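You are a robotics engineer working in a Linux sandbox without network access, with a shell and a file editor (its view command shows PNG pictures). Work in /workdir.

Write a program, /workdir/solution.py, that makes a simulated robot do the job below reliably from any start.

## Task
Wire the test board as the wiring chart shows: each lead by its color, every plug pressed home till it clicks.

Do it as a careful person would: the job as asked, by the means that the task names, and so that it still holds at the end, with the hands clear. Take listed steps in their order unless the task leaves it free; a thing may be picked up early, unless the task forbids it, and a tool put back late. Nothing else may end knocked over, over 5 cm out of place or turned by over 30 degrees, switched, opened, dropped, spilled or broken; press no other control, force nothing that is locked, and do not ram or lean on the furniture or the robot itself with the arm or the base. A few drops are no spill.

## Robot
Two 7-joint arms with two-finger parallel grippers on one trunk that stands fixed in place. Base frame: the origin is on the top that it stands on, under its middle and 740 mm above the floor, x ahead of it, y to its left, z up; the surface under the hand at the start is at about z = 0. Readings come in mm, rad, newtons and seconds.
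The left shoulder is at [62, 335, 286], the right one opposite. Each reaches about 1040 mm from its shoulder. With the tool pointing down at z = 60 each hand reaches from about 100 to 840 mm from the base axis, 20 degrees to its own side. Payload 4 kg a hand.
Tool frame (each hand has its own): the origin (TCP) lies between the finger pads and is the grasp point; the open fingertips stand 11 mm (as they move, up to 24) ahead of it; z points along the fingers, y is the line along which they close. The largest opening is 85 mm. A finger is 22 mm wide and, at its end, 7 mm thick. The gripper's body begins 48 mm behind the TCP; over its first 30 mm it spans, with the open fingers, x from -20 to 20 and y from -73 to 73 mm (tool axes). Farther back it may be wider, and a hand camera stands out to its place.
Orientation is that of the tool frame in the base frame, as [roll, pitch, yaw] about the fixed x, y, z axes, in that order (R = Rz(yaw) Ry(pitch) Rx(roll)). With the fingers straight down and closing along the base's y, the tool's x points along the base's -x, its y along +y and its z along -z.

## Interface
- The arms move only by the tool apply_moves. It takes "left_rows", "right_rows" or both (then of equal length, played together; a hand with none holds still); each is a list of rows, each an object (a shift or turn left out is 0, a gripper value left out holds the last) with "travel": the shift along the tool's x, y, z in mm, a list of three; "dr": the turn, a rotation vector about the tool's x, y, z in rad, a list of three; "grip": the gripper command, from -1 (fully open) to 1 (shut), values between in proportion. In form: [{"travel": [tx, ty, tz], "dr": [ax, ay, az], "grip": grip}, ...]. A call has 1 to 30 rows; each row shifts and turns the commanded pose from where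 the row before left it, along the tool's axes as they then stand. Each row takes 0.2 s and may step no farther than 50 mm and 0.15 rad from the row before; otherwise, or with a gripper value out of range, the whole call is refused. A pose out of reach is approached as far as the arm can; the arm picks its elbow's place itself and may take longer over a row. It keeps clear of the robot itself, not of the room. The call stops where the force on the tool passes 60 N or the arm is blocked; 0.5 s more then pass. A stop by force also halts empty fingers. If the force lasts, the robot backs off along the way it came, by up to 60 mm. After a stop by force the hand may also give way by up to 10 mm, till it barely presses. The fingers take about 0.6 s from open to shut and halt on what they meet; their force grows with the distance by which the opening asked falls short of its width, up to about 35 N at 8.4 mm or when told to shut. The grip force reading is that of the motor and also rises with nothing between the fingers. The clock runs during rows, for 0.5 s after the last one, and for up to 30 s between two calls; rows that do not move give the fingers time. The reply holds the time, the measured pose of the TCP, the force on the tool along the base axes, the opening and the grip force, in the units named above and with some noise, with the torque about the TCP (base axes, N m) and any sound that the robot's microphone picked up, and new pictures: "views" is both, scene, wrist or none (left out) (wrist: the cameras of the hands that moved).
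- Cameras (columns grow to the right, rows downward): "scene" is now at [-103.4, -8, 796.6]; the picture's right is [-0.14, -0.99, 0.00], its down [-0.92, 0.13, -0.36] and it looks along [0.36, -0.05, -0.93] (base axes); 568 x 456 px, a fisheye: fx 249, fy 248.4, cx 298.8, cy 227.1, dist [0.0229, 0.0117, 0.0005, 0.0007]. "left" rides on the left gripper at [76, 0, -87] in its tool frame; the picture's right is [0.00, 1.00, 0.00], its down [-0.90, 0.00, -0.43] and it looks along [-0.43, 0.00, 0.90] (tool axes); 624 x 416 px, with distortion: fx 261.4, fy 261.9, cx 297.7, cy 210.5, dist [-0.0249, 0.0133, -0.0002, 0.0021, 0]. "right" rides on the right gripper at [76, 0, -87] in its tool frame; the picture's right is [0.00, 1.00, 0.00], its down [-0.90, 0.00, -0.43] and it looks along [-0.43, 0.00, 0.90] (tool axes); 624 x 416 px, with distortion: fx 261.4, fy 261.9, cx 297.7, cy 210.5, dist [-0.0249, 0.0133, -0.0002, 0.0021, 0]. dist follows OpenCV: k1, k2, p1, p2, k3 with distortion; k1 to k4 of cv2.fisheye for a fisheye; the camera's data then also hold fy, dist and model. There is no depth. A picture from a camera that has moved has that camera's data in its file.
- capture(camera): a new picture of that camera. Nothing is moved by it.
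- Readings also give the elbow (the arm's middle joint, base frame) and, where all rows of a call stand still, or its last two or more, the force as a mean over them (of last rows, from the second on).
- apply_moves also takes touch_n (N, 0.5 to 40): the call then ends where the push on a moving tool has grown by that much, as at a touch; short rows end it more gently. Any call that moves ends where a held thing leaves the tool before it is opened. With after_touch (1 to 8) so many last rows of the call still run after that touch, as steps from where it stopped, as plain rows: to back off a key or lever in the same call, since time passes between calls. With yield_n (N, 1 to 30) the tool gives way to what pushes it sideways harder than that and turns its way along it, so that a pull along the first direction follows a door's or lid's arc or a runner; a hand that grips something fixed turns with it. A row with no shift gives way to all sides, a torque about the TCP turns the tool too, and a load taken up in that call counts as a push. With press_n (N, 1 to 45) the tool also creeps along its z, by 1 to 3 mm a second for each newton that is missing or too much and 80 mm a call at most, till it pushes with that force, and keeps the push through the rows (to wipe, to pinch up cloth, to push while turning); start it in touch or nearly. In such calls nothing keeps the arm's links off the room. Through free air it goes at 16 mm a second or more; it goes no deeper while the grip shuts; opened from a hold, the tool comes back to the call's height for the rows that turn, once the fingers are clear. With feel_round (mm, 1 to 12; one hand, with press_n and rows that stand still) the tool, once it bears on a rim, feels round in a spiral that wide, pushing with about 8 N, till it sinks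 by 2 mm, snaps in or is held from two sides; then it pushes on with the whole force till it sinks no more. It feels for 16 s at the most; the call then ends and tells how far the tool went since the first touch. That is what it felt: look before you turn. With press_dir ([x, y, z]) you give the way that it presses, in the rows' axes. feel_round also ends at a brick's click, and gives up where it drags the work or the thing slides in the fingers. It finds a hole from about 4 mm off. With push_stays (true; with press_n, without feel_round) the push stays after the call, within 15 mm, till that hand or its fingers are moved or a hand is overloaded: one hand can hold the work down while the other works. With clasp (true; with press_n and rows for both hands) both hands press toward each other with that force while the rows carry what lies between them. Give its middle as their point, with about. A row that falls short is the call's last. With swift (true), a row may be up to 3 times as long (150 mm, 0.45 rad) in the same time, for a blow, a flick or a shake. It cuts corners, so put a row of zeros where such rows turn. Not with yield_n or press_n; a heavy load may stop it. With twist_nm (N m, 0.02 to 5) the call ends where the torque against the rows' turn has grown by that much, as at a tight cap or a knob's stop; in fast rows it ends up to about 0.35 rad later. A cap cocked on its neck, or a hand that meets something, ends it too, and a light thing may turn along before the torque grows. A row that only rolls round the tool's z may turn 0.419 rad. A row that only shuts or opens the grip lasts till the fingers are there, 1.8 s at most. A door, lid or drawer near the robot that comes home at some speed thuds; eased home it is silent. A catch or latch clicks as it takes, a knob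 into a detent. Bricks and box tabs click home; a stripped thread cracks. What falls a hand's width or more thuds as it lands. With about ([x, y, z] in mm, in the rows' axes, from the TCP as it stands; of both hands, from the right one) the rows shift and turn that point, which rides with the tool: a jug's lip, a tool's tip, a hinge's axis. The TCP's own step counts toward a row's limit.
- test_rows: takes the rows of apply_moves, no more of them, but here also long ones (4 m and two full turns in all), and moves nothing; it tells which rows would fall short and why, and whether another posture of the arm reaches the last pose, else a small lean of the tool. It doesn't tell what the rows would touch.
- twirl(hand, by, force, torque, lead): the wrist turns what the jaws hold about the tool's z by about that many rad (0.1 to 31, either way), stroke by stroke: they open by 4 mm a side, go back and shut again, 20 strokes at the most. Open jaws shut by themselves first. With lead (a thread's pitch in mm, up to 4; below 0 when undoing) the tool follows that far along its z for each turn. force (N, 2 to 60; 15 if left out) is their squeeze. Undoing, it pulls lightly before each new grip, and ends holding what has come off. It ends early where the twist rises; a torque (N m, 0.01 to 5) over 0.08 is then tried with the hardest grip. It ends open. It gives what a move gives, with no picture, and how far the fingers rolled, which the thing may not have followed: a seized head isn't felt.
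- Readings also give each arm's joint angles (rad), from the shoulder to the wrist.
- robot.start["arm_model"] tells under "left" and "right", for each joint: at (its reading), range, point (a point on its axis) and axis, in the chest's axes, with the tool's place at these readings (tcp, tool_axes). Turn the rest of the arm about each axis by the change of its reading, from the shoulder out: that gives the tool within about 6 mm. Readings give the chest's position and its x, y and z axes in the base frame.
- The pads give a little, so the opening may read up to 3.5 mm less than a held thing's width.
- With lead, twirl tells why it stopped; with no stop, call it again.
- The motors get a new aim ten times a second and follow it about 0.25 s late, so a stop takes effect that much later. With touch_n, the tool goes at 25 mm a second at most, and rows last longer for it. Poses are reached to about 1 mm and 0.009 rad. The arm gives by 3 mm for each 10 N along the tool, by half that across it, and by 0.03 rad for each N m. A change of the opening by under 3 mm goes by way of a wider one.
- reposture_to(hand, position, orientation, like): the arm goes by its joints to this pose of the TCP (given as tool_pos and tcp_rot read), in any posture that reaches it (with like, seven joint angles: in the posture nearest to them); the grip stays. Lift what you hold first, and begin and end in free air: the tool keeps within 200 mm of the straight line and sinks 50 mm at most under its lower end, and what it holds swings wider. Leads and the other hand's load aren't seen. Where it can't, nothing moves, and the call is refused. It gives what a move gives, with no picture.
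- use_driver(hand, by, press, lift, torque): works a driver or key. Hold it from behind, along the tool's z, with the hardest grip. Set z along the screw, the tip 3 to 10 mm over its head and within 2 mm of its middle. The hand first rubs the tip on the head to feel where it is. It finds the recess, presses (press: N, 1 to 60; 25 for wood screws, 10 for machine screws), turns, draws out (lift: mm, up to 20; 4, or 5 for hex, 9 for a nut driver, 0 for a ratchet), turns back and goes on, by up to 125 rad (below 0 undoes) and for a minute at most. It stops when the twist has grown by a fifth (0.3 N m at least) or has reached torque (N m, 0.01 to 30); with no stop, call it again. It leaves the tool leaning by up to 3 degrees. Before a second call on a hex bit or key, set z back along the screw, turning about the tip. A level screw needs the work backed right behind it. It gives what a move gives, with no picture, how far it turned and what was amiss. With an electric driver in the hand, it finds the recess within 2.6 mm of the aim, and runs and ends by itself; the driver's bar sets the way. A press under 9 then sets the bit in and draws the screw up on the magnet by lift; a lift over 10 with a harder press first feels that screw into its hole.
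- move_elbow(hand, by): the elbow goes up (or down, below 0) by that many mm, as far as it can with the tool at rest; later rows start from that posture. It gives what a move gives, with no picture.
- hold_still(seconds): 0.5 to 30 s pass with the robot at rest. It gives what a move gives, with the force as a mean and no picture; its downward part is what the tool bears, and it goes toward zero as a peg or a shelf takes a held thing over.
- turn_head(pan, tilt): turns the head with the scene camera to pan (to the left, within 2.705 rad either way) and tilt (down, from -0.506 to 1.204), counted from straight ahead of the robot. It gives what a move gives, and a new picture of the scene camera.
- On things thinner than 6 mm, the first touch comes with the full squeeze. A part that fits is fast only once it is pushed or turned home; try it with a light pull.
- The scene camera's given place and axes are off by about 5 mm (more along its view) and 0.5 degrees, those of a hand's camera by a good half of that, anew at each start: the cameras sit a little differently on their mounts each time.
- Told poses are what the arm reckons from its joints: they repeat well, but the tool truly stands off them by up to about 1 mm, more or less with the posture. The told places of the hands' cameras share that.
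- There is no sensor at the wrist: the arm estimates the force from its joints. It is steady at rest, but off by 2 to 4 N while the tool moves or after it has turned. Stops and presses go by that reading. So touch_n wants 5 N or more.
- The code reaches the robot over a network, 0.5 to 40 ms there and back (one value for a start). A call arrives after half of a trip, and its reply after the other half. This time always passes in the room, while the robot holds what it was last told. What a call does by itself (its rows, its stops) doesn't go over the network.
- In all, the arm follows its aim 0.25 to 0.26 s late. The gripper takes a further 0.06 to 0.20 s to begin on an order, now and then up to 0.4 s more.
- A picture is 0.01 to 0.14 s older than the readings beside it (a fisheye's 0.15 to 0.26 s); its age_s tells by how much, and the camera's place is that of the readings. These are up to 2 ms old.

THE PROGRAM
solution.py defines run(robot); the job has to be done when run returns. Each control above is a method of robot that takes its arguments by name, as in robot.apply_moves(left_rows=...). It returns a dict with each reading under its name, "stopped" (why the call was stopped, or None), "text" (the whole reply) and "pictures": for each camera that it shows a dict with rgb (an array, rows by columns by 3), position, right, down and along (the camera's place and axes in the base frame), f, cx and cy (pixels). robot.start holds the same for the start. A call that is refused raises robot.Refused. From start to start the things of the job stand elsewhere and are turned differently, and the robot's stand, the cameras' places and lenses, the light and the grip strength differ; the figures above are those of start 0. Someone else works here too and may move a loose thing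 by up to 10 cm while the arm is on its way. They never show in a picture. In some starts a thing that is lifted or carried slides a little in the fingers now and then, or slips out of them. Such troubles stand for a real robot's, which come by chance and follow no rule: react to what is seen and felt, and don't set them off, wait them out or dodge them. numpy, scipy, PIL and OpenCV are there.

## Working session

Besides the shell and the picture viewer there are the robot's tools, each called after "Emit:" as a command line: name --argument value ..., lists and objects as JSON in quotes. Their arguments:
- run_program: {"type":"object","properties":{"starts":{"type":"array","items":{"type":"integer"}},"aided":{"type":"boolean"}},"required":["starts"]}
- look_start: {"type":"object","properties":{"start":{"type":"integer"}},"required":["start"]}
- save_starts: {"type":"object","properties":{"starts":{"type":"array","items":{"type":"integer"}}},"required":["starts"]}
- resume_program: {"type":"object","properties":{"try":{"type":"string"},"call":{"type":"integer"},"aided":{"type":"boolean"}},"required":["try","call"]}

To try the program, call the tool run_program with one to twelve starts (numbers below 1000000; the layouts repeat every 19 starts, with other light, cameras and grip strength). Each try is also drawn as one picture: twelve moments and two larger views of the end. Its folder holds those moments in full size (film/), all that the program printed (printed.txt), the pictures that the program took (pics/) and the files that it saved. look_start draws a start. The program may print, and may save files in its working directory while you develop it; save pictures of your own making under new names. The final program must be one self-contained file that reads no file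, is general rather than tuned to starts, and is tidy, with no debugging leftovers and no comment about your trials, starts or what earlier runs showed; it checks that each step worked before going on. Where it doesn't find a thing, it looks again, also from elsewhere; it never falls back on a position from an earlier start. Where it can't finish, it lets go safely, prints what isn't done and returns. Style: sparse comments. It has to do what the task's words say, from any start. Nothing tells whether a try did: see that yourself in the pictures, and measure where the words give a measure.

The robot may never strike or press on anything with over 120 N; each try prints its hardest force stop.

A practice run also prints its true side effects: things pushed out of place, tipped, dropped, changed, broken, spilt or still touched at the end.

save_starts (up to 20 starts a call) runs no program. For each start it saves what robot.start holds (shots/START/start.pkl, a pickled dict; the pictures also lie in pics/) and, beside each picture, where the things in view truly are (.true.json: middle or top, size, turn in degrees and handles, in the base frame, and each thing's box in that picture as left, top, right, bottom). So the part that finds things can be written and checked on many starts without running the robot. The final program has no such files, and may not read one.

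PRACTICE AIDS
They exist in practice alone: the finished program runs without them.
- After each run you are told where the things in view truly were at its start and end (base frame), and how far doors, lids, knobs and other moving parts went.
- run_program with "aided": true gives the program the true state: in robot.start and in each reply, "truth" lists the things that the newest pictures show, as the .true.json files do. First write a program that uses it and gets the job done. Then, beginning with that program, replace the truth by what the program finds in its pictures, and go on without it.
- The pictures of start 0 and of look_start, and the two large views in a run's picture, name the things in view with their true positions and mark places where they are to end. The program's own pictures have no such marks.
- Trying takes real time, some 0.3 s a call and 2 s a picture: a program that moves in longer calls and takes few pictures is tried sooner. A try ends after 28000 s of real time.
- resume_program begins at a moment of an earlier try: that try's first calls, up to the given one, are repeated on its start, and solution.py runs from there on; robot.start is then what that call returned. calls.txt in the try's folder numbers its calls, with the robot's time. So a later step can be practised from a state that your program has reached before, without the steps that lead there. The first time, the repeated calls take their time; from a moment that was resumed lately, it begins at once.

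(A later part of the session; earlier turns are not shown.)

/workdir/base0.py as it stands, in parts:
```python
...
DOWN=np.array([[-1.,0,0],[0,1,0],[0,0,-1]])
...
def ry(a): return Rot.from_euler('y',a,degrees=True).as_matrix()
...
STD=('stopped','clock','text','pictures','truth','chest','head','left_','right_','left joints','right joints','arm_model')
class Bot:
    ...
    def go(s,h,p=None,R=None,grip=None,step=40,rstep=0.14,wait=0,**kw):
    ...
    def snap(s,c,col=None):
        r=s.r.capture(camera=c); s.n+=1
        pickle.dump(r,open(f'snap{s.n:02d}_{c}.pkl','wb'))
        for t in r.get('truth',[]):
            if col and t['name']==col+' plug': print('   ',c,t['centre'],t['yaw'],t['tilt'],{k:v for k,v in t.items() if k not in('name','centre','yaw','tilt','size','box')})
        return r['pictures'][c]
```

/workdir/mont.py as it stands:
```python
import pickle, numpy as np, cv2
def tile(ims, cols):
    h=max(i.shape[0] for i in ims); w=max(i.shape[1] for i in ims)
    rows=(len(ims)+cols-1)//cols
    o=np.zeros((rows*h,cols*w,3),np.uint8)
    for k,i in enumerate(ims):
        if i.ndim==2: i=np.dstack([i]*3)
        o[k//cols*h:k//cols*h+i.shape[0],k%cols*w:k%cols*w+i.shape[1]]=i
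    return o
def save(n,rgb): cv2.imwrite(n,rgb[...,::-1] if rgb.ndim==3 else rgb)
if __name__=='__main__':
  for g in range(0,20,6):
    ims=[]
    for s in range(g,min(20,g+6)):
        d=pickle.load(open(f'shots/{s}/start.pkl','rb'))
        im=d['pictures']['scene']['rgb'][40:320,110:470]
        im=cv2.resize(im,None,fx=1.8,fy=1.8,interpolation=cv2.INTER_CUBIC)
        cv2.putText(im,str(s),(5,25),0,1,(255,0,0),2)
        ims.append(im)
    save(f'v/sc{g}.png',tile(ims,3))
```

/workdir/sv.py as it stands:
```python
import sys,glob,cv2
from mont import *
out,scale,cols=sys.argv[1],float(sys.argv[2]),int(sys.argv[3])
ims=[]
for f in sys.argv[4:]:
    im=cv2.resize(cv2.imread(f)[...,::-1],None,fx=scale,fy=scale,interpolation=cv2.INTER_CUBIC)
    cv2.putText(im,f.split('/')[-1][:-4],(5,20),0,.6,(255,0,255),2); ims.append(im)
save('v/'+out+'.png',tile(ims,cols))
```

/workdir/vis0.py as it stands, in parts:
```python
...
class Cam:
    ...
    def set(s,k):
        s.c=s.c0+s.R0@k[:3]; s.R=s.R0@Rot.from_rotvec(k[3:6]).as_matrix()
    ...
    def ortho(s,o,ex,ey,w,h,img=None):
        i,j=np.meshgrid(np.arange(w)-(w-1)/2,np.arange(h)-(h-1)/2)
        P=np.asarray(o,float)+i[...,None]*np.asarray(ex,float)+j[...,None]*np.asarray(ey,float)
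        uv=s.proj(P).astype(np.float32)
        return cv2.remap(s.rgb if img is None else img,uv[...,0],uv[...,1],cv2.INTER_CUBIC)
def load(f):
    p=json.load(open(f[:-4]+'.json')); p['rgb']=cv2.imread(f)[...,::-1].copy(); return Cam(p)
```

View /workdir/v/a.png

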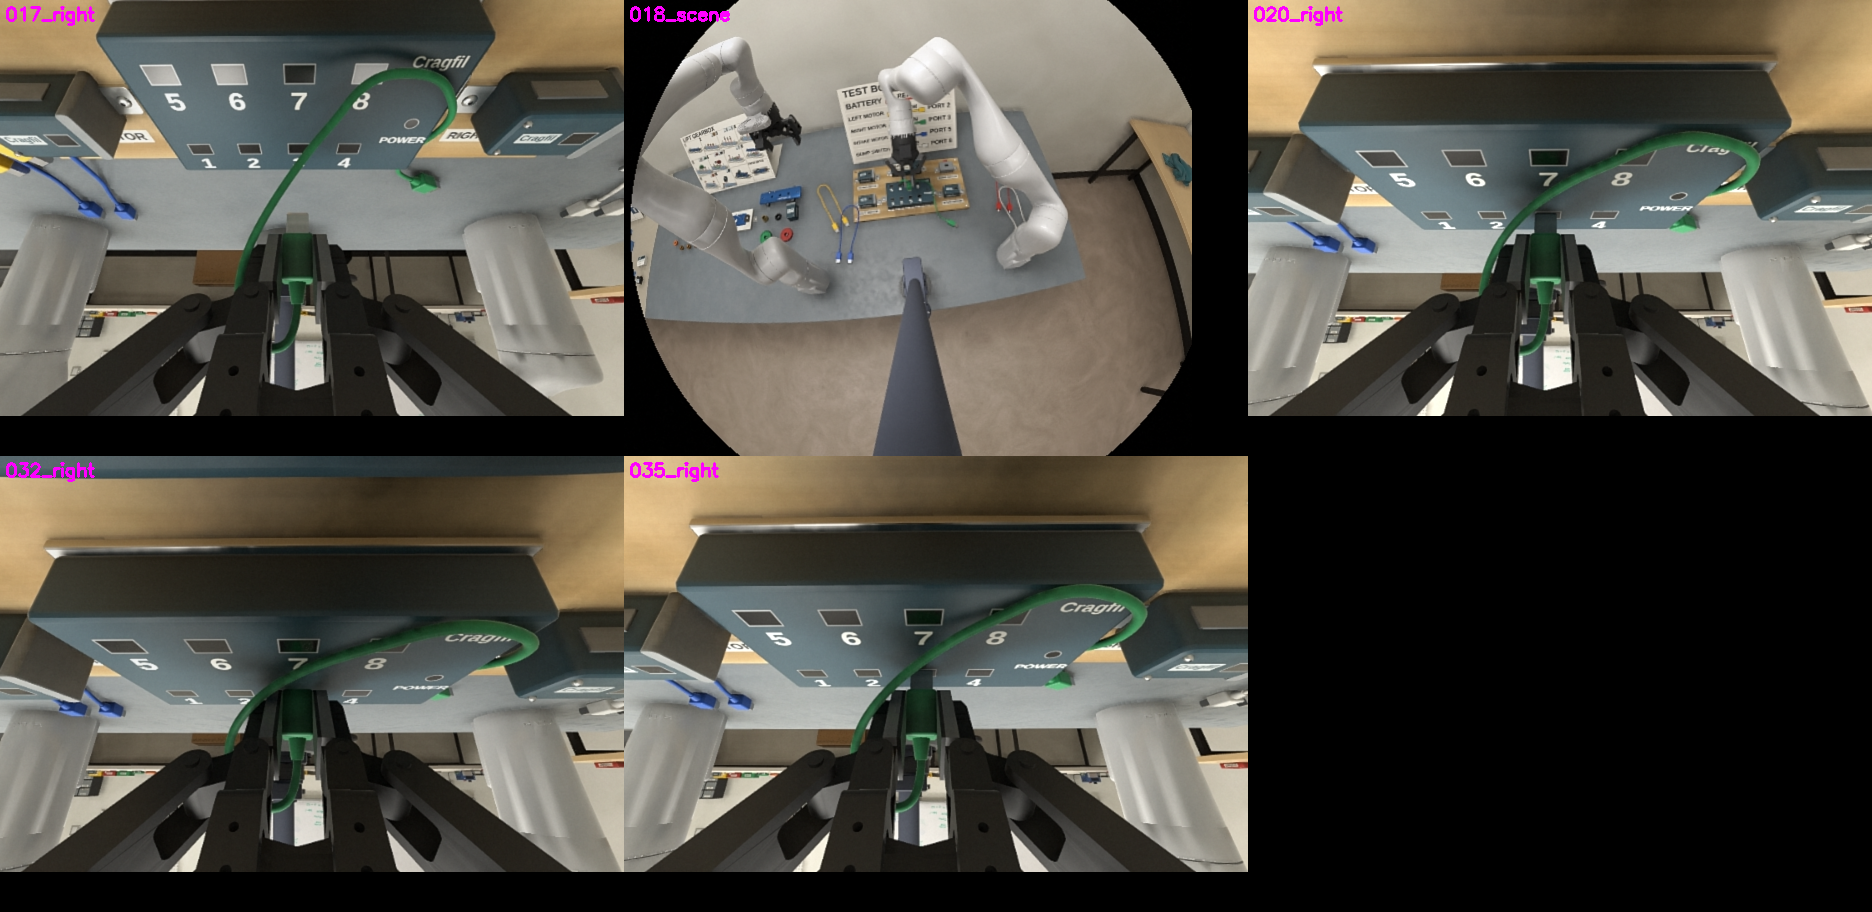

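View /workdir/v/b.png

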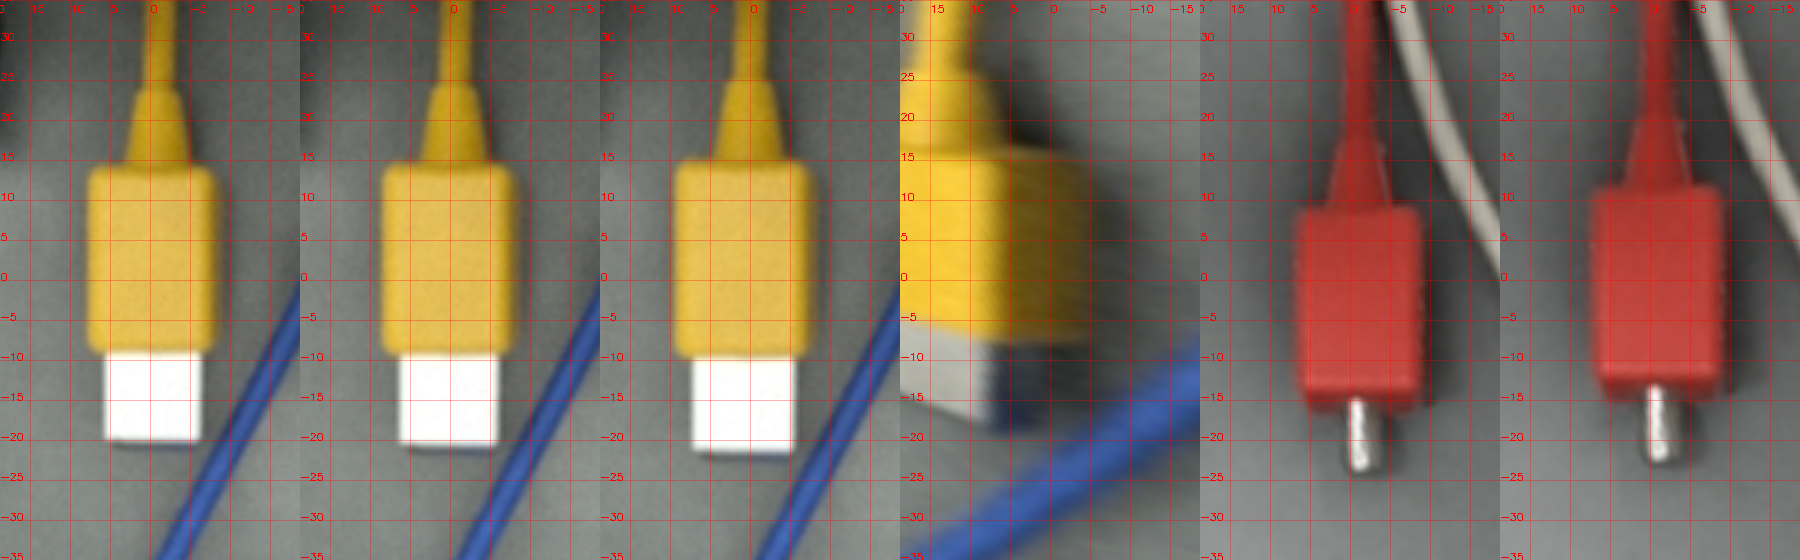

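```bash
cd /workdir; cat > t1.py <<'E'
from vis0 import *
from base0 import *
c=load('runs/005_start0/pics/038_left.png'); k,_,_=pickle.load(open('ba.pkl','rb')); c.set(k)
p=np.array([239.1,-75,120.6]); R=ry(-40)@DOWN@Rot.from_rotvec([0,.649,.049]).as_matrix()
im=c.ortho(p-50*R[:,2],R[:,0]/3,R[:,2]/3,720,600); im=(255*(im/255)**.6).astype(np.uint8)
for a in range(-140,141,20):
    x=int(360+3*a); y=int(300+3*(a+50)); cv2.line(im,(x,0),(x,600),(255,0,0),1); cv2.line(im,(0,y),(720,y),(255,0,0),1); cv2.putText(im,str(a),(x,12),0,.4,(255,255,0)); cv2.putText(im,str(a),(0,y),0,.4,(255,255,0))
im2=c.ortho([0,0,200],[.7,0,0],[0,0,-.7],500,600); im2=(255*(im2/255)**.6).astype(np.uint8)
for a in range(-200,401,50):
    x=int(250+a/.7); y=int(300-(a-200)/.7); cv2.line(im2,(x,0),(x,600),(255,0,0),1); cv2.line(im2,(0,y),(720,y),(255,0,0),1); cv2.putText(im2,str(a),(x,12),0,.4,(255,255,0)); cv2.putText(im2,str(a),(0,y),0,.4,(255,255,0))
save('v/b.png',tile([im,im2],2))
ims=[];B={}
for s in range(19):
    c=load(f'shots/{s}/pics/000_scene.png')
    im=c.ortho([400,100,12],[0,-2,0],[-2,0,0],800,500)
    hsv=cv2.cvtColor(im,cv2.COLOR_RGB2HSV); m=((hsv[...,0]>12)&(hsv[...,0]<26)&(hsv[...,1]>85)).astype(np.uint8)
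    m[:170]=0;m[400:]=0;m[:,:220]=0;m[:,650:]=0
    m=cv2.morphologyEx(m,cv2.MORPH_OPEN,np.ones((5,5)));m=cv2.morphologyEx(m,cv2.MORPH_CLOSE,np.ones((7,7)))
    best=[]
    for a in np.arange(-10,10.1,1):
        T=np.zeros((150,240),np.float32); cv2.fillPoly(T,[np.int32(cv2.boxPoints(((119.5,74.5),(205,110),-a))*16)],1,shift=4)
        r=cv2.matchTemplate(m.astype(np.float32),T,cv2.TM_CCORR); r=cv2.GaussianBlur(r,(0,0),2); _,mx,_,(x,y)=cv2.minMaxLoc(r); best.append((mx,400-(y+74.5-249.5)*2,100-(x+119.5-399.5)*2,a))
    ch=[t for t in json.load(open(f'shots/{s}/pics/000_scene.true.json'))['things'] if 'chart' in t['name']][0]
    B[s]=(max(best)[1:],ch['centre'][:2]+[ch['yaw']+90]); print(s,np.array(B[s]).ravel())
    for a in range(-600,1001,200):
        x=int(400-(a-100)/2); y=int(250-(a-400)/2); cv2.line(im,(x,0),(x,600),(255,0,0),1); cv2.line(im,(0,y),(800,y),(255,0,0),1); cv2.putText(im,str(a),(x,12),0,.4,(255,0,0)); cv2.putText(im,str(a),(0,y),0,.4,(255,0,0))
    ims.append(im)
pickle.dump(B,open('boards.pkl','wb'))
save('v/a.png',tile([ims[i] for i in (2,6,10,13)],2))
E
python3 t1.py
```

```text
0 [358. -20.  -1. 612. -21.   3.]
1 [358.  -8.   1. 608.  -5.  -4.]
2 [ 362.  -28.   -1.  591. -142.   -8.]
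3 [354. -16.   0. 606.  21.  -1.]
4 [360.  82.   0. 609.  88.   4.]
5 [358.  82.  -1. 580.   8.   4.]
6 [ 260.  -76.   -1.  517. -125.    0.]
7 [ 356.  -22.    0.  615. -119.   -3.]
8 [350.  80.  -2. 614. 118.   0.]
9 [314. -74.   0. 524. -48.   1.]
10 [354.  80.  -1. 587. 156.  -4.]
11 [360.  24.  -2. 608. -27.   1.]
12 [356.  86.   1. 598. 129.  -5.]
13 [358.  76.   0. 591. 160.  -3.]
14 [ 352.  -24.   -1.  592. -113.    7.]
15 [350.  82.   1. 608.  73.   4.]
16 [362.  78.   0. 600.  68.   1.]
17 [354.  84.   0. 610.  52.   4.]
18 [350.  88.   1. 602.  32.   6.]
```

View /workdir/v/a.png

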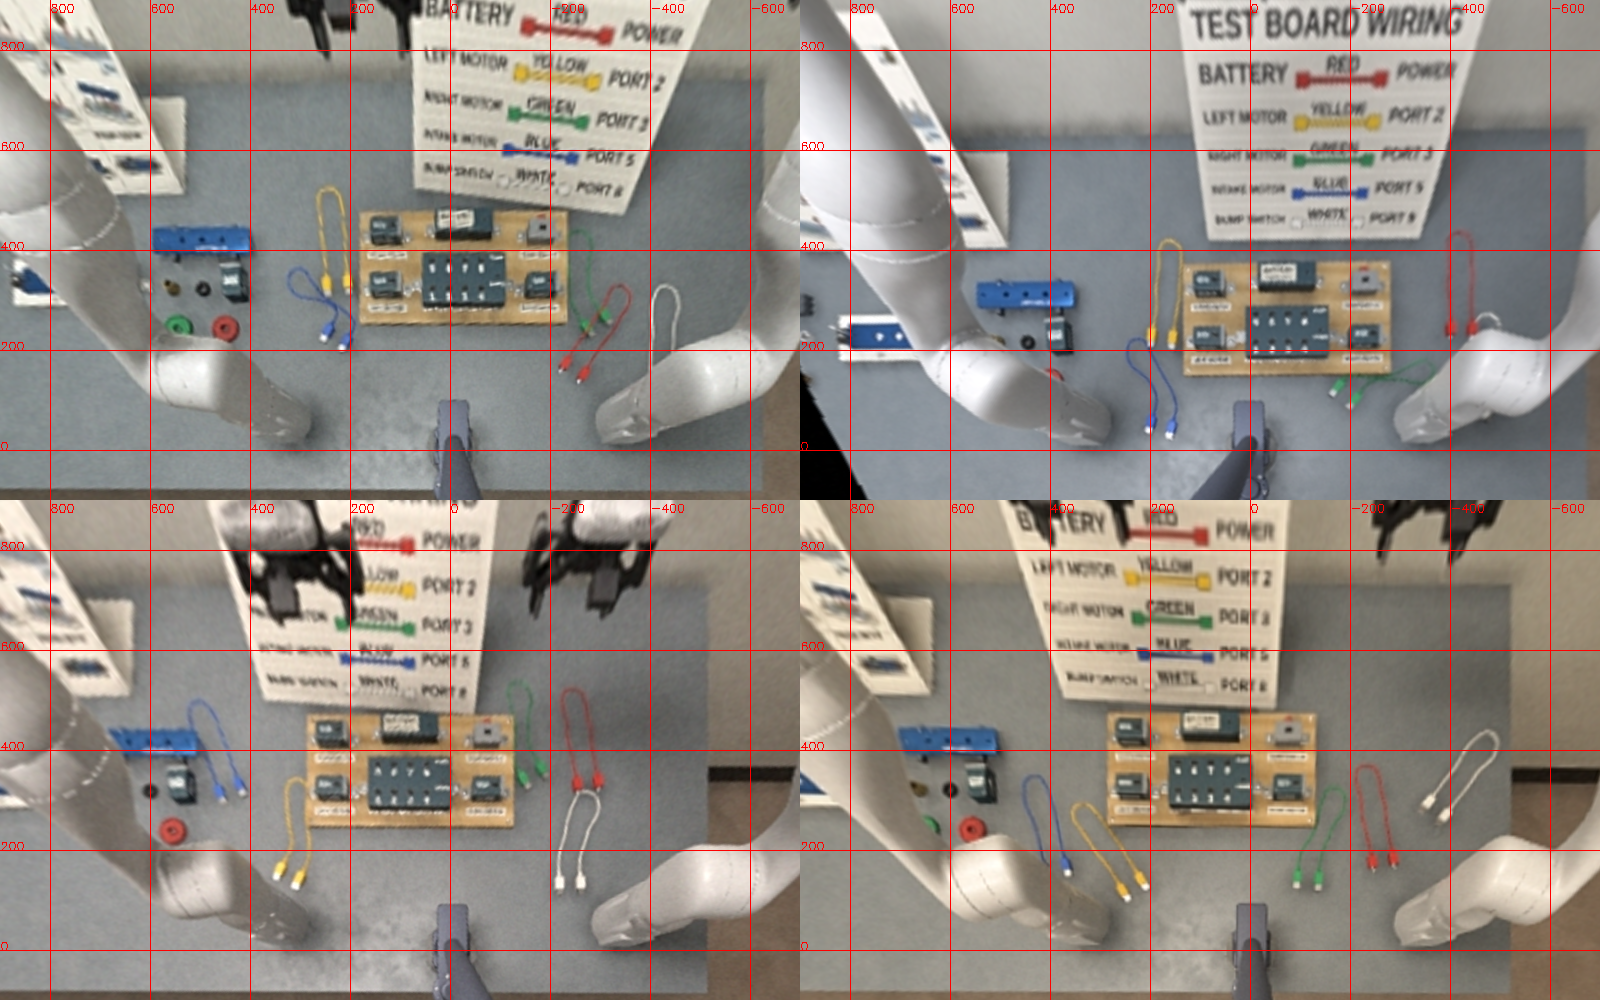

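View /workdir/v/b.png

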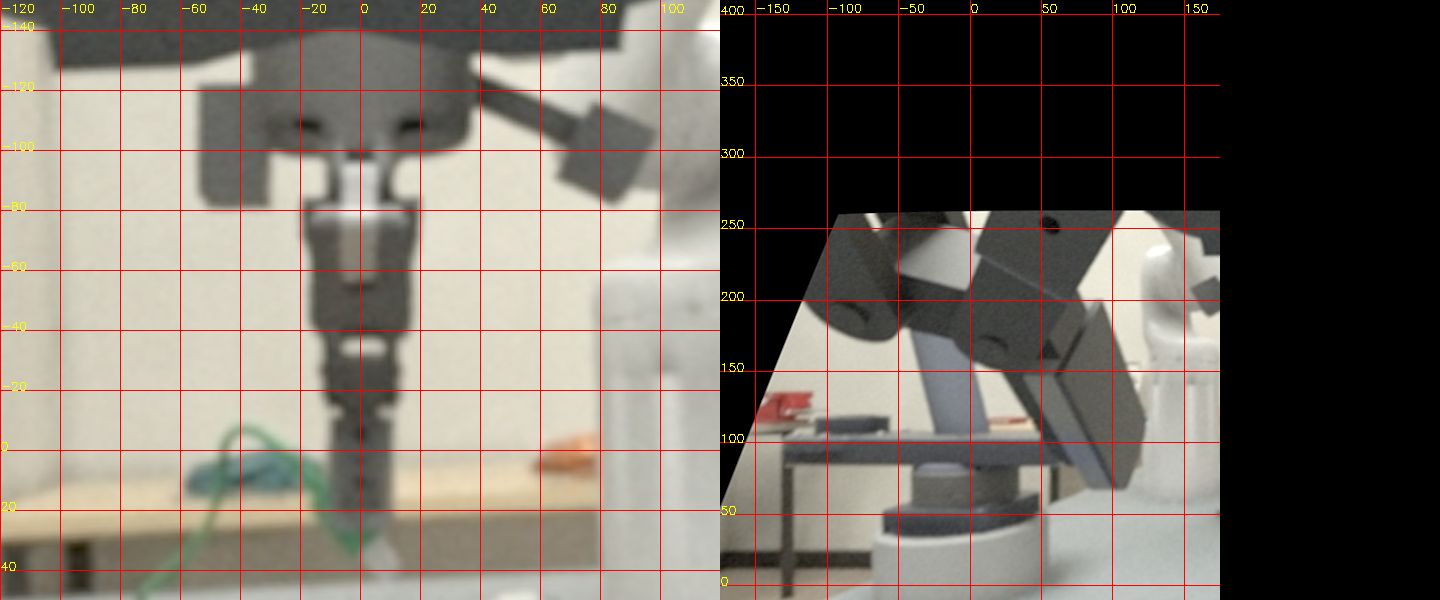

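```bash
cd /workdir; mkdir -p src; cat > src/a_head.py <<'E'
"""Wires the test board as its chart shows. Lengths are in mm, angles in degrees unless said otherwise."""
import cv2
import numpy as np
from scipy import ndimage
from scipy.optimize import least_squares
from scipy.spatial import cKDTree
from scipy.spatial.transform import Rotation

X, Y, Z = np.eye(3)
DOWN = np.diag([-1.0, 1.0, -1.0])
SIDE = {"left": 1, "right": -1}

# The board's parts, from its middle: x away from the robot, y to the left, z above the table.
BOARD_SIZE = np.array([220.0, 410.0, 12.0])
SOCKETS = {
    "PORT 1": (-58, 60, 42), "PORT 2": (-58, 29, 42), "PORT 3": (-58, -2, 42), "PORT 4": (-58, -33, 42),
    "PORT 5": (-5, 60, 42), "PORT 6": (-5, 29, 42), "PORT 7": (-5, -2, 42), "PORT 8": (-5, -33, 42),
    "POWER": (-36, -64, 42), "BATTERY": (72, -38, 44), "BUMP SWITCH": (60, -150, 38),
    "LEFT MOTOR": (-45, 137, 45), "RIGHT MOTOR": (-45, -163, 45), "INTAKE MOTOR": (60, 137, 45),
}
ROUND_SOCKETS = ("POWER", "BATTERY")
HOUSINGS = [  # middle, size, height of the top
    ((-35, 0), (98, 158), 42), ((72, 0), (45, 111), 44), ((65, -150), (50, 50), 38),
    ((-45, 150), (38, 61), 45), ((-45, -150), (38, 61), 45), ((60, 150), (38, 61), 45),
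]

# A plug's frame: the origin in the middle of its body, x toward its tip, y across its width.
BODY = np.array([11.5, 8.0, 7.0])
BLADE = np.array([6.0, 6.0, 4.0])
PIN = np.array([4.5, 2.5, 2.5])
SLEEVE_LENGTH = 12.0


def turn(axis, degrees):
    return Rotation.from_rotvec(np.multiply.outer(np.radians(degrees), axis)).as_matrix()


def rotvec(matrix):
    return Rotation.from_matrix(matrix).as_rotvec()


def spin(vector):
    return Rotation.from_rotvec(vector).as_matrix()


def norm(v):
    return np.linalg.norm(v, axis=-1)


def unit(v):
    return v / np.maximum(norm(v), 1e-9)[..., None]


def heading(v):
    return np.degrees(np.arctan2(v[1], v[0]))


def leaning(yaw, lean):
    """Tool axes with the wrist leaning toward the given heading and the camera on the other side."""
    return turn(Z, yaw) @ turn(Y, lean) @ DOWN


class Pose:
    def __init__(self, p, R=np.eye(3)):
        self.p, self.R = np.array(p, float), np.array(R, float)

    def __call__(self, points):
        return np.asarray(points, float) @ self.R.T + self.p

    def __matmul__(self, other):
        return Pose(self(other.p), self.R @ other.R)

    def local(self, points):
        return (np.asarray(points, float) - self.p) @ self.R

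    def inverse(self):
        return Pose(-self.p @ self.R, self.R.T)

    def shifted(self, by):
        return Pose(self.p + by, self.R)

    def nudged(self, step):
        return self @ Pose(step[:3], spin(step[3:6]))

    def toward(self, other, share):
        return Pose(self.p + share * (other.p - self.p), self.R @ spin(share * rotvec(self.R.T @ other.R)))

    def gap(self, other):
        return norm(other.p - self.p), np.degrees(norm(rotvec(self.R.T @ other.R)))


class Trouble(Exception):
    """A step that didn't work."""
E
cat > src/b_kin.py <<'E'


# ---------------------------------------------------------------- arms and obstacles

class Linkage:
    """Kinematics of one arm, for many postures at once. Joint angles are in rad."""

    def __init__(self, start, hand):
        model = start["arm_model"][hand]
        chest = Pose(start["chest position"], np.array(start["chest axes"]).T)
        self.side = SIDE[hand]
        self.low, self.high = np.array(model["range"]).T
        self.points = chest(model["point"] + [model["tcp"]])
        self.axes = unit(np.array(model["axis"]) @ chest.R.T)
        self.tool = Rotation.from_matrix(chest.R @ np.array(model["tool_axes"]).T).as_matrix()
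        self.points, self.axes, self.tool = (a[0] for a in self.forward(-np.array([model["at"]])))
        self.shoulder = np.r_[self.points[0, :2], self.points[1, 2]]
        self.upper, self.fore, self.hand = np.diff(self.points[[1, 3, 5, 7], 2])
        self.signs = np.sign(self.axes[:, 1] + self.axes[:, 2])

    def forward(self, q):
        R = np.broadcast_to(np.eye(3), (len(q), 3, 3))
        points, axes = [np.broadcast_to(self.points[0], (len(q), 3))], []
        for j in range(7):
            axes.append(R @ self.axes[j])
            R = R @ spin(q[:, j, None] * self.axes[j])
            points.append(points[-1] + R @ (self.points[j + 1] - self.points[j]))
        return np.stack(points, 1), np.stack(axes, 1), R @ self.tool

    def pose(self, q):
        points, _, R = self.forward(np.array([q], float))
        return Pose(points[0, 7], R[0])

    def postures(self, pose, swivels):
        """Joint angles for a pose, with the elbow swung outward from the top by each swivel, and which of them exist."""
        reach = pose.p - self.hand * pose.R[:, 2] - self.shoulder
        far, along = norm(reach), unit(reach)
        if not 245 < far < self.upper + self.fore - 8:
            return np.zeros((len(swivels), 7)), np.zeros(len(swivels), bool)
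        ahead = (self.upper ** 2 - self.fore ** 2 + far ** 2) / (2 * far)
        out = turn(along, -self.side * np.asarray(swivels, float)) @ unit(Z - along[2] * along)
        elbow = ahead * along + np.sqrt(self.upper ** 2 - ahead ** 2) * out

        def aim(frame, direction):
            d = np.einsum("nij,ni->nj", frame, np.broadcast_to(direction, elbow.shape))
            a, b = np.arctan2(d[:, 1], d[:, 0]), np.arccos(np.clip(d[:, 2], -1, 1))
            return [a, b], frame @ turn(Z, np.degrees(a)) @ turn(Y, np.degrees(b))

        q, frame = [], np.broadcast_to(np.eye(3), (len(swivels), 3, 3))
        for direction in (unit(elbow), unit(reach - elbow), pose.R[:, 2]):
            pair, frame = aim(frame, direction)
            q += pair
        rest = frame.transpose(0, 2, 1) @ pose.R @ self.tool.T
        q = np.stack(q + [np.arctan2(rest[:, 1, 0], rest[:, 0, 0])], 1) * self.signs
        for _ in range(4):
            points, axes, R = self.forward(q)
            miss = np.c_[(pose.p - points[:, 7]) / 300, rotvec(pose.R @ R.transpose(0, 2, 1))]
            J = np.concatenate([np.cross(axes, points[:, 7:] - points[:, :7]) / 300, axes], 2)
            q = q + (J @ np.linalg.solve(J.transpose(0, 2, 1) @ J + 1e-4 * np.eye(6), miss[..., None]))[..., 0]
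        q = (q + np.pi) % (2 * np.pi) - np.pi
        return q, norm(miss) < 0.003

    def slack(self, q):
        return np.minimum(q - self.low, self.high - q).min(-1)

    def spheres(self, q):
        """Centres along the upper arm, the forearm and the wrist."""
        points = self.forward(q)[0]
        share = np.linspace(0, 1, 7)[1:, None]
        return np.concatenate([points[:, None, a] + share * (points[:, None, b] - points[:, None, a])
                               for a, b in ((1, 3), (3, 5))], 1)


def box_distance(points, pose, half):
    d = np.abs(pose.local(points)) - half
    return norm(np.maximum(d, 0)) + np.minimum(d.max(-1), 0)


def rod_distance(points, a, b):
    a, b = np.asarray(a, float), np.asarray(b, float)
    share = np.clip((points - a) @ (b - a) / ((b - a) @ (b - a)), 0, 1)
    return norm(points - a - share[..., None] * (b - a))


def box_skin(low, high, step):
    grid = np.stack(np.meshgrid(*[np.linspace(a, b, int(np.ceil((b - a) / step)) + 1) for a, b in zip(low, high)]), -1)
    grid = grid.reshape(-1, 3)
    return grid[((grid == low) | (grid == high)).any(1)]


def finger_reach(gap):
    return np.sqrt(57.0 ** 2 - (gap / 2 - 5) ** 2) - 32.7


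def finger_points(gap):
    one = box_skin([-11, gap / 2, finger_reach(gap) - 24], [11, gap / 2 + 8, finger_reach(gap)], 4)
    return np.r_[one, one * [1, -1, 1]]


def hand_spheres(gap):
    """The hand behind its fingertips and the wrist, as centres and radii in the tool frame."""
    tip, half = finger_reach(gap), gap / 2
    one = np.r_[box_skin([-11, half, tip - 38], [11, half + 14, tip - 24], 12),
                box_skin([-14, half + 2, tip - 62], [14, half + 32, tip - 38], 15),
                box_skin([-20, 0, -98], [20, max(66, half + 32), tip - 62], 20)]
    skin = np.r_[one, one * [1, -1, 1], box_skin([-55, -22, -123], [-30, 22, -81], 15)]
    balls = [(0, 0, z, 42) for z in range(-125, -290, -26)] + [(0, 0, -309, 58), (82, 0, -99, 22), (55, 0, -113, 8)]
    balls = np.array(balls + [(55, y, z, 26) for y in (-28, 0, 28) for z in (-165, -190)], float)
    return np.r_[skin, balls[:, :3]], np.r_[np.zeros(len(skin)), balls[:, 3]]
E
cat > feas.py <<'E'
exec(open('src/a_head.py').read()+open('src/b_kin.py').read())
import pickle,json,time
np.set_printoptions(suppress=True,linewidth=200,precision=2)
st=pickle.load(open('shots/0/start.pkl','rb'))
L={h:Linkage(st,h) for h in SIDE}
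B=pickle.load(open('boards.pkl','rb'))
def body(P,h):
    d=np.minimum(rod_distance(P,[-5,0,100],[-110,0,790])-24,box_distance(P,Pose([-25,0,95]),[108,30,12]))
    d=np.minimum(d,rod_distance(P,[0,0,-20],[0,0,20])-66); d=np.minimum(d,norm(P-[-110,0,810])-80)
    for s in (1,-1): d=np.minimum(d,rod_distance(P,[60,330*s,0],[60,330*s,286])-55)
    return d
def env(P,s):
    (bx,by,_),(cx,cy,ca)=B[s]; bx+=3
    d=np.minimum(P[...,2],box_distance(P,Pose([bx,by,0]),BOARD_SIZE*[.5,.5,1]))
    for m,sz,t in HOUSINGS: d=np.minimum(d,box_distance(P,Pose([bx+m[0],by+m[1],0]),[sz[0]/2,sz[1]/2,t]))
    q=Pose([cx,cy,0],turn(Z,ca)).local(P)
    d=np.minimum(d,np.max([np.abs(q[...,1])-210,((np.abs(q[...,0])-97)*265+q[...,2]*97)/282,q[...,2]-265],0))
    d=np.minimum(d,bx+370-P[...,0])
    d=np.minimum(d,box_distance(P,Pose([bx+255,by+760,0]),[95,200,265]))
    d=np.minimum(d,box_distance(P,Pose([bx+0,by+620,0]),[80,200,33]))
    return d
SW=np.arange(-30,81,10)
def ok(h,pose,s,gap=16):
    q,good=L[h].postures(pose,SW)
    if not good.any(): return 'r'
    c,r=hand_spheres(gap); P=pose(c)
    if (env(P,s)-r*1.15).min()<4: return 'e'
    if (body(P,h)-r).min()<15: return 'b'
    good&=L[h].slack(q)>.06
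    if not good.any(): return 'j'
    S=L[h].spheres(q)
    good&=((body(S[:,2:],h)-47).min(1)>20)&((env(S,s)-47).min(1)>20)
    if not good.any(): return 'a'
    return '#' if (q[good,6]>-1.5).any() else '-'
def grasp(th):
    R=leaning(0,th); return Pose(np.array([1,0,-6])-R@[-11,0,24],R)
if __name__=='__main__':
  for h in L: print(L[h].points,L[h].signs,L[h].pose(st[h+'_joint angles']).p)
  names=['PORT 2','PORT 3','PORT 5','PORT 8','POWER','BATTERY','BUMP SWITCH','LEFT MOTOR','RIGHT MOTOR','INTAKE MOTOR']
  for s in (0,2,4,6,9,11,12):
    print('start',s,B[s])
    for n in names:
        S=np.array(SOCKETS[n])+[B[s][0][0]+3,B[s][0][1],11.5]
        print(f'  {n:13s}',*[h[0]+str(yaw)+':'+''.join(ok(h,Pose(S,turn(Z,yaw)@turn(Y,-90))@grasp(th),s) for th in (35,40,45,50,55,60,70,90)) for yaw in (0,180) for h in SIDE])
E
time python3 feas.py
```

```text
[[  59.77  330.12  157.4 ]
 [  59.75  335.51  285.7 ]
 [  59.69  341.86  496.1 ]
 [  59.72  335.56  706.47]
 [  59.62  329.09  914.9 ]
 [  59.65  329.04 1020.84]
 [  59.59  328.83 1188.34]
 [  59.57  328.82 1330.34]] [-1.  1.  1.  1.  1.  1.  1.] [541.31  40.91 298.43]
[[  60.03 -329.88  157.4 ]
 [  60.   -335.28  285.7 ]
 [  60.   -341.65  496.13]
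 [  59.97 -335.26  706.55]
 [  59.97 -328.89  914.97]
 [  60.03 -328.68 1020.92]
 [  59.99 -328.56 1188.32]
 [  59.97 -328.54 1330.42]] [ 1.  1. -1.  1. -1.  1. -1.] [ 514.84 -364.2   282.19]
start 0 ((358.0, -20.0, np.float64(-1.0)), [612.0, -21.0, 3.0])
  PORT 2        l0:bb###### r0:bb###### l180:ee###### r180:ee######
  PORT 3        l0:bb###### r0:bb###### l180:ee###### r180:ee######
  PORT 5        l0:######## r0:######## l180:eeee#### r180:eeee####
  PORT 8        l0:######## r0:######## l180:eeee#### r180:eeee####
  POWER         l0:######## r0:jjjj#### l180:eee##### r180:eee#####
  BATTERY       l0:ee###### r0:ee###### l180:rreeeee# r180:eeeeeee#
  BUMP SWITCH   l0:ee###### r0:rrrrr### l180:rrrrrre# r180:eeeeeee#
  LEFT MOTOR    l0:rrrrrr## r0:######## l180:eee##### r180:eee#####
  RIGHT MOTOR   l0:######## r0:rrrrrrr# l180:ree##### r180:eee#####
  INTAKE MOTOR  l0:rrj##### r0:e####### l180:eeeeeee# r180:rrrreee#
start 2 ((362.0, -28.0, np.float64(-1.0)), [591.0, -142.0, -8.0])
  PORT 2        l0:bb###### r0:bb###### l180:eee##### r180:eee#####
  PORT 3        l0:bb###### r0:bb###### l180:eee##### r180:eee#####
  PORT 5        l0:######## r0:######## l180:eeee#### r180:eeee####
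  PORT 8        l0:######## r0:######## l180:eeeee### r180:eeeee###
  POWER         l0:######## r0:rrrrj### l180:eeee#### r180:eeee####
  BATTERY       l0:ee###### r0:ee###### l180:rrreeee# r180:eeeeeee#
  BUMP SWITCH   l0:ee###### r0:rrrrrj## l180:rrrrrre# r180:eeeeeee#
  LEFT MOTOR    l0:rrrrrj## r0:######## l180:ee###### r180:ee######
  RIGHT MOTOR   l0:######## r0:rrrrrrr# l180:rree#### r180:eeee####
  INTAKE MOTOR  l0:rj###### r0:e####### l180:eeeeee## r180:rrrree##
start 4 ((360.0, 82.0, np.float64(0.0)), [609.0, 88.0, 4.0])
  PORT 2        l0:rrrrrr## r0:######## l180:eee##### r180:eee#####
  PORT 3        l0:bjjj#### r0:b####### l180:eee##### r180:eee#####
  PORT 5        l0:rrrrrr## r0:######## l180:eeeee### r180:rreee###
  PORT 8        l0:######## r0:######## l180:eeee#### r180:eeee####
  POWER         l0:b####### r0:b####### l180:eee##### r180:eee#####
  BATTERY       l0:ee###### r0:ee###### l180:eeeeeee# r180:rreeeee#
  BUMP SWITCH   l0:ee###### r0:ee###### l180:rreeeee# r180:eeeeeee#
  LEFT MOTOR    l0:rrrrrrr# r0:bbbb#### l180:eee##### r180:rrr#####
  RIGHT MOTOR   l0:b####### r0:bjjj#### l180:eee##### r180:eee#####
  INTAKE MOTOR  l0:rrrrrr## r0:e####### l180:eeeeeee# r180:rrrrrrr#
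start 6 ((260.0, -76.0, np.float64(-1.0)), [517.0, -125.0, 0.0])
  PORT 2        l0:bbbbbbb# r0:bbbbbbb# l180:ee###### r180:ee######
  PORT 3        l0:bbbbb### r0:bbbbb### l180:ee###### r180:ee######
  PORT 5        l0:bbbbb### r0:bbbbb### l180:eeee#### r180:eeee####
  PORT 8        l0:######## r0:rrrrrrj# l180:eeee#### r180:eeee####
  POWER         l0:######## r0:rrrrrrr# l180:eee##### r180:eee#####
  BATTERY       l0:ee###### r0:rrrrrj## l180:eeeeeee# r180:eeeeeee#
  BUMP SWITCH   l0:eebb#### r0:rrrrrrr# l180:rrrreee# r180:eeeeeee#
  LEFT MOTOR    l0:bbbbbb## r0:bbbbbb## l180:eee##### r180:eee#####
  RIGHT MOTOR   l0:bbbbbbb# r0:rrrrrrrr l180:eee##### r180:eee####r
  INTAKE MOTOR  l0:e####### r0:e####### l180:eeeeeee# r180:eeeeeee#
start 9 ((314.0, -74.0, np.float64(0.0)), [524.0, -48.0, 1.0])
  PORT 2        l0:bbbb#### r0:bbbb#### l180:eeee#### r180:eeee####
  PORT 3        l0:bbb##### r0:bbb##### l180:eeee#### r180:eeee####
  PORT 5        l0:bb###### r0:bb###### l180:eeeeee## r180:eeeeee##
  PORT 8        l0:######## r0:rrrrrr## l180:eeeeee## r180:eeeeee##
  POWER         l0:######## r0:rrrrrrr# l180:eeeee### r180:eeeee###
  BATTERY       l0:ee###### r0:rrrj#### l180:rreeeeee r180:eeeeeeee
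  BUMP SWITCH   l0:ee###### r0:rrrrrrr# l180:rrrrrree r180:eeeeeeee
  LEFT MOTOR    l0:bbb##### r0:bbb##### l180:eeee#### r180:eeee####
  RIGHT MOTOR   l0:bbbbbb## r0:rrrrrrrj l180:rree#### r180:eeee####
  INTAKE MOTOR  l0:e####### r0:e####### l180:eeeeeeee r180:eeeeeeee
start 11 ((360.0, 24.0, np.float64(-2.0)), [608.0, -27.0, 1.0])
  PORT 2        l0:bb###### r0:bb###### l180:eee##### r180:eee#####
  PORT 3        l0:bb###### r0:bb###### l180:eee##### r180:eee#####
  PORT 5        l0:jjj##### r0:######## l180:eeeee### r180:eeeee###
  PORT 8        l0:######## r0:######## l180:eeee#### r180:eeee####
  POWER         l0:b####### r0:b####### l180:eee##### r180:eee#####
  BATTERY       l0:ee###### r0:ee###### l180:reeeeee# r180:eeeeeee#
  BUMP SWITCH   l0:ee###### r0:rrrj#### l180:rrrreee# r180:eeeeeee#
  LEFT MOTOR    l0:rrrrrrr# r0:######## l180:eee##### r180:eee#####
  RIGHT MOTOR   l0:######## r0:rrrrrrj# l180:eee##### r180:eee#####
  INTAKE MOTOR  l0:rrrrr### r0:e####### l180:eeeeeee# r180:rrrrree#
start 12 ((356.0, 86.0, np.float64(1.0)), [598.0, 129.0, -5.0])
  PORT 2        l0:rrrrrr## r0:######## l180:eee##### r180:eee#####
  PORT 3        l0:bjjjj### r0:b####### l180:eee##### r180:eee#####
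  PORT 5        l0:rrrrrr## r0:######## l180:eeeee### r180:rreee###
  PORT 8        l0:######## r0:######## l180:eeeee### r180:eeeee###
  POWER         l0:b####### r0:b####### l180:eeee#### r180:eeee####
  BATTERY       l0:ee###### r0:ee###### l180:eeeeeee# r180:rreeeee#
  BUMP SWITCH   l0:ee###### r0:ee###### l180:rreeeee# r180:eeeeeee#
  LEFT MOTOR    l0:rrrrrrr# r0:bbbb#### l180:eee##### r180:rrr#####
  RIGHT MOTOR   l0:b####### r0:bjj##### l180:eeee#### r180:eeee####
  INTAKE MOTOR  l0:rrrrrr## r0:e####### l180:eeeeeee# r180:rrrrrrr#
real	0m5.327s
user	0m5.214s
sys	0m0.136s
```

```bash
cd /workdir; python3 - <<'E'
import pickle
st=pickle.load(open('shots/0/start.pkl','rb'))
open('model0.py','w').write('ST='+repr({k:st[k] for k in ('arm_model','chest position','chest axes')})+'\n')
E
cat src/a_head.py src/b_kin.py base0.py model0.py > solution.py; cat >> solution.py <<'E'
def run(robot):
    b=Bot(robot); h='right'; L=Linkage(ST,h)
    print('arm_model' in robot.start)
    def rep(p,R,sw):
        q,ok=L.postures(Pose(p,R),[sw]); t=b.last['clock']
        try: r=robot.reposture_to(hand=h,position=list(map(float,p)),orientation=Rot.from_matrix(R).as_euler('xyz').tolist(),like=q[0].tolist())
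        except robot.Refused as e: print('refused',e,q); return
        b.last=r; b.cmd[h]=(np.array(p,float),R); print('rep',np.round(q[0],2),np.round(r[h+'_joint angles']-q[0],2),np.round(b.pose(h)[0]-p,1),round(r['clock']-t,1),r['stopped'],{k:v for k,v in r.items() if not k.startswith(STD)})
    tip=np.array([10.5,0,41.])
    rep([220,-130,130],leaning(0,30),-30)
    rep([240,-110,130],leaning(60,10),-10)
    rep([240,-90,130],leaning(120,0),10)
    rep([240,-70,130],leaning(180,0),20)
    rep([250,-70,73],leaning(180,0),20)
    b.go(h,grip=0.7,wait=2); print(b.last[h+'_grip_force']); b.snap(h,'green')
    for x in (263,267,271,275,278):
        b.go(h,[x,-70,73],step=2,wait=2); b.snap(h,'green')
    b.go(h,grip=1);b.go(h,[265,-70,73]); b.go(h,[265,-70,110]); b.snap(h,'green')
    print(' '*2000)
E
```

```text
(no output)
```

Emit:
resume_program --try "005_start0" --call 9 --aided true

```text
start 0: the program ran to its end; ended at 35 s after 21 calls; force stops 0; side effects: wire green lead a is still touched; picture: runs/007_start0/film.png
truly, at the start (base frame, mm): red lead middle [346.0, -381.0, 3.0]; red plug middle [233.0, -376.0, 7.0], turned -104.0 degrees; yellow lead middle [353.0, 284.0, 3.0]; yellow plug middle [242.0, 256.0, 7.0], turned -65.0 degrees; yellow plug middle [259.0, 217.0, 7.0], turned -65.0 degrees; green lead middle [245.0, -233.0, 3.0]; green plug middle [161.0, -152.0, 7.0], turned -96.0 degrees; green plug middle [157.0, -194.0, 7.0], turned -96.0 degrees; blue lead middle [240.0, 205.0, 9.0]; blue plug middle [133.0, 246.0, 7.0], turned -99.0 degrees; blue plug middle [127.0, 204.0, 7.0], turned -99.0 degrees; white lead middle [248.0, -389.0, 4.0]; wiring chart middle [612.0, -21.0, 133.0], turned -87.0 degrees
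truly, at the end (base frame, mm): red lead middle [346.0, -381.0, 3.0]; red plug middle [243.0, -335.0, 7.0], turned -104.0 degrees; red plug middle [233.0, -376.0, 7.0], turned -104.0 degrees; yellow lead middle [353.0, 284.0, 3.0]; yellow plug middle [242.0, 256.0, 7.0], turned -65.0 degrees; yellow plug middle [259.0, 217.0, 7.0], turned -65.0 degrees; green lead middle [284.0, -81.0, 56.0]; green plug middle [258.0, -70.0, 89.0], turned 90.0 degrees; green plug middle [190.0, -151.0, 7.0], turned -35.0 degrees; blue lead middle [240.0, 205.0, 9.0]; blue plug middle [133.0, 246.0, 7.0], turned -99.0 degrees; blue plug middle [127.0, 204.0, 7.0], turned -99.0 degrees; white lead middle [248.0, -389.0, 4.0]; white plug middle [135.0, -380.0, 7.0], turned -86.0 degrees; lift motor middle [325.0, 430.0, 17.0], turned -86.0 degrees; cover plate middle [410.0, 497.0, 20.0], turned -90.0 degrees
70.  73.] err [-2.   0.  -0.1] [-0.004 -0.007 -0.   ]  F [-6.6, -0.8, 5.7] M [0.36, 0.08, 0.16] gap 16.1 t 33.3 
go r [265. -70.  73.] err [ 0.  -0.3 -0.1] [-0.004  0.003  0.002]  F [1.8, -1.0, 2.9] M [0.4, 0.28, 0.15] gap 16.1 t 34.1 
go r [265. -70. 110.] err [ 0.4 -0.1  0.2] [-0.002  0.002  0.002]  F [-0.1, -0.3, 1.5] M [0.05, -0.08, 0.05] gap 16.1 t 34.8 
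    right [258.0, -70.0, 89.0] 90.0 11 {'foot_top_z': [64.0, 113.0]}
    right [190.0, -151.0, 7.0] -35.0 88 {'foot_top_z': [0.0, 15.0]}
```

```bash
cd /workdir; cut -c1-330 runs/007*/printed.txt | grep -v '^left_\|^chest\|^     '; python3 sv.py a 1 3 $(ls runs/007*/pics/*.png | tail -n 6); tail -3 runs/007*/calls.txt
```

```text
True
rep [ 1.2   0.63  0.92  2.08 -0.63  1.3  -3.02] [ 0.  0.  0.  0. -0.  0.  0.] [-0.3  0.5  0.1] 1.8 None {}
rep [ 1.26  0.36  0.45  2.14 -0.15  0.85 -2.8 ] [ 0.01  0.    0.01  0.   -0.   -0.   -0.01] [ 0.2  0.3 -0.1] 2.2 None {}
rep [ 0.49  0.32 -0.53  2.22  0.26  0.66 -2.26] [ 0.02 -0.    0.03  0.   -0.02 -0.    0.01] [ 0.3 -0.1  0.2] 3.1 None {}
rep [ 0.31  0.44 -0.86  2.16  0.49  0.74 -1.49] [ 0.03 -0.01  0.04  0.   -0.02 -0.01  0.02] [-0.2  0.  -0.6] 3.0 None {}
rep [ 0.43  0.56 -0.68  2.22  0.66  0.57 -1.61] [ 0.01 -0.    0.01  0.   -0.   -0.   -0.  ] [-0.2 -0.1  0. ] 1.3 None {}
go r [250. -70.  73.] err [-0.2 -0.1 -0.1] [-0.002  0.002  0.004]  F [0.4, -0.3, 3.5] M [0.13, 0.07, 0.24] gap 16.1 t 24.5 
12.6
    right [245.0, -71.0, 50.0] 89.0 40 {'foot_top_z': [28.0, 73.0]}
    right [180.0, -158.0, 7.0] -30.0 90 {'foot_top_z': [0.0, 14.0]}
go r [263. -70.  73.] err [-0.1 -0.1 -0.2] [-0.002  0.002  0.004]  F [-1.1, -0.2, 3.6] M [-0.03, -0.07, 0.13] gap 16.1 t 26.9 
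    right [258.0, -70.0, 50.0] 89.0 40 {'foot_top_z': [27.0, 72.0]}
    right [186.0, -154.0, 7.0] -34.0 90 {'foot_top_z': [0.0, 14.0]}
go r [267. -70.  73.] err [-2.6 -0.1 -0.7] [-0.004 -0.007  0.002]  F [-6.2, -0.5, 4.4] M [-0.11, 0.21, 0.11] gap 16.1 t 28.2 
    right [259.0, -70.0, 50.0] 90.0 40 {'foot_top_z': [27.0, 73.0]}
    right [186.0, -154.0, 7.0] -34.0 90 {'foot_top_z': [0.0, 14.0]}
go r [271. -70.  73.] err [-2.9 -0.2  0.1] [-0.002 -0.009  0.002]  F [-7.6, -0.3, 5.4] M [0.05, 0.06, 0.21] gap 16.1 t 29.6 
    right [262.0, -70.0, 51.0] 90.0 29 {'foot_top_z': [27.0, 75.0]}
    right [187.0, -153.0, 7.0] -34.0 90 {'foot_top_z': [0.0, 14.0]}
go r [275. -70.  73.] err [-2.5  0.   0.3] [-0.004 -0.007  0.002]  F [-5.9, -1.6, 6.0] M [0.24, 0.15, 0.15] gap 16.1 t 31.0 
    right [265.0, -70.0, 52.0] 90.0 19 {'foot_top_z': [27.0, 76.0]}
    right [188.0, -153.0, 7.0] -35.0 90 {'foot_top_z': [0.0, 14.0]}
go r [278. -70.  73.] err [-2.3  0.  -0.2] [-0.002 -0.007  0.002]  F [-6.0, -1.8, 5.9] M [0.32, 0.02, 0.21] gap 16.1 t 32.4 
    right [268.0, -70.0, 51.0] 90.0 11 {'foot_top_z': [27.0, 76.0]}
    right [189.0, -152.0, 7.0] -35.0 89 {'foot_top_z': [0.0, 15.0]}
go r [278. -70.  73.] err [-2.   0.  -0.1] [-0.004 -0.007 -0.   ]  F [-6.6, -0.8, 5.7] M [0.36, 0.08, 0.16] gap 16.1 t 33.3 
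go r [265. -70.  73.] err [ 0.  -0.3 -0.1] [-0.004  0.003  0.002]  F [1.8, -1.0, 2.9] M [0.4, 0.28, 0.15] gap 16.1 t 34.1 
go r [265. -70. 110.] err [ 0.4 -0.1  0.2] [-0.002  0.002  0.002]  F [-0.1, -0.3, 1.5] M [0.05, -0.08, 0.05] gap 16.1 t 34.8 
    right [258.0, -70.0, 89.0] 90.0 11 {'foot_top_z': [64.0, 113.0]}
    right [190.0, -151.0, 7.0] -35.0 88 {'foot_top_z': [0.0, 15.0]}
28 34.1 s apply_moves
29 34.8 s apply_moves
30 34.8 s capture
```

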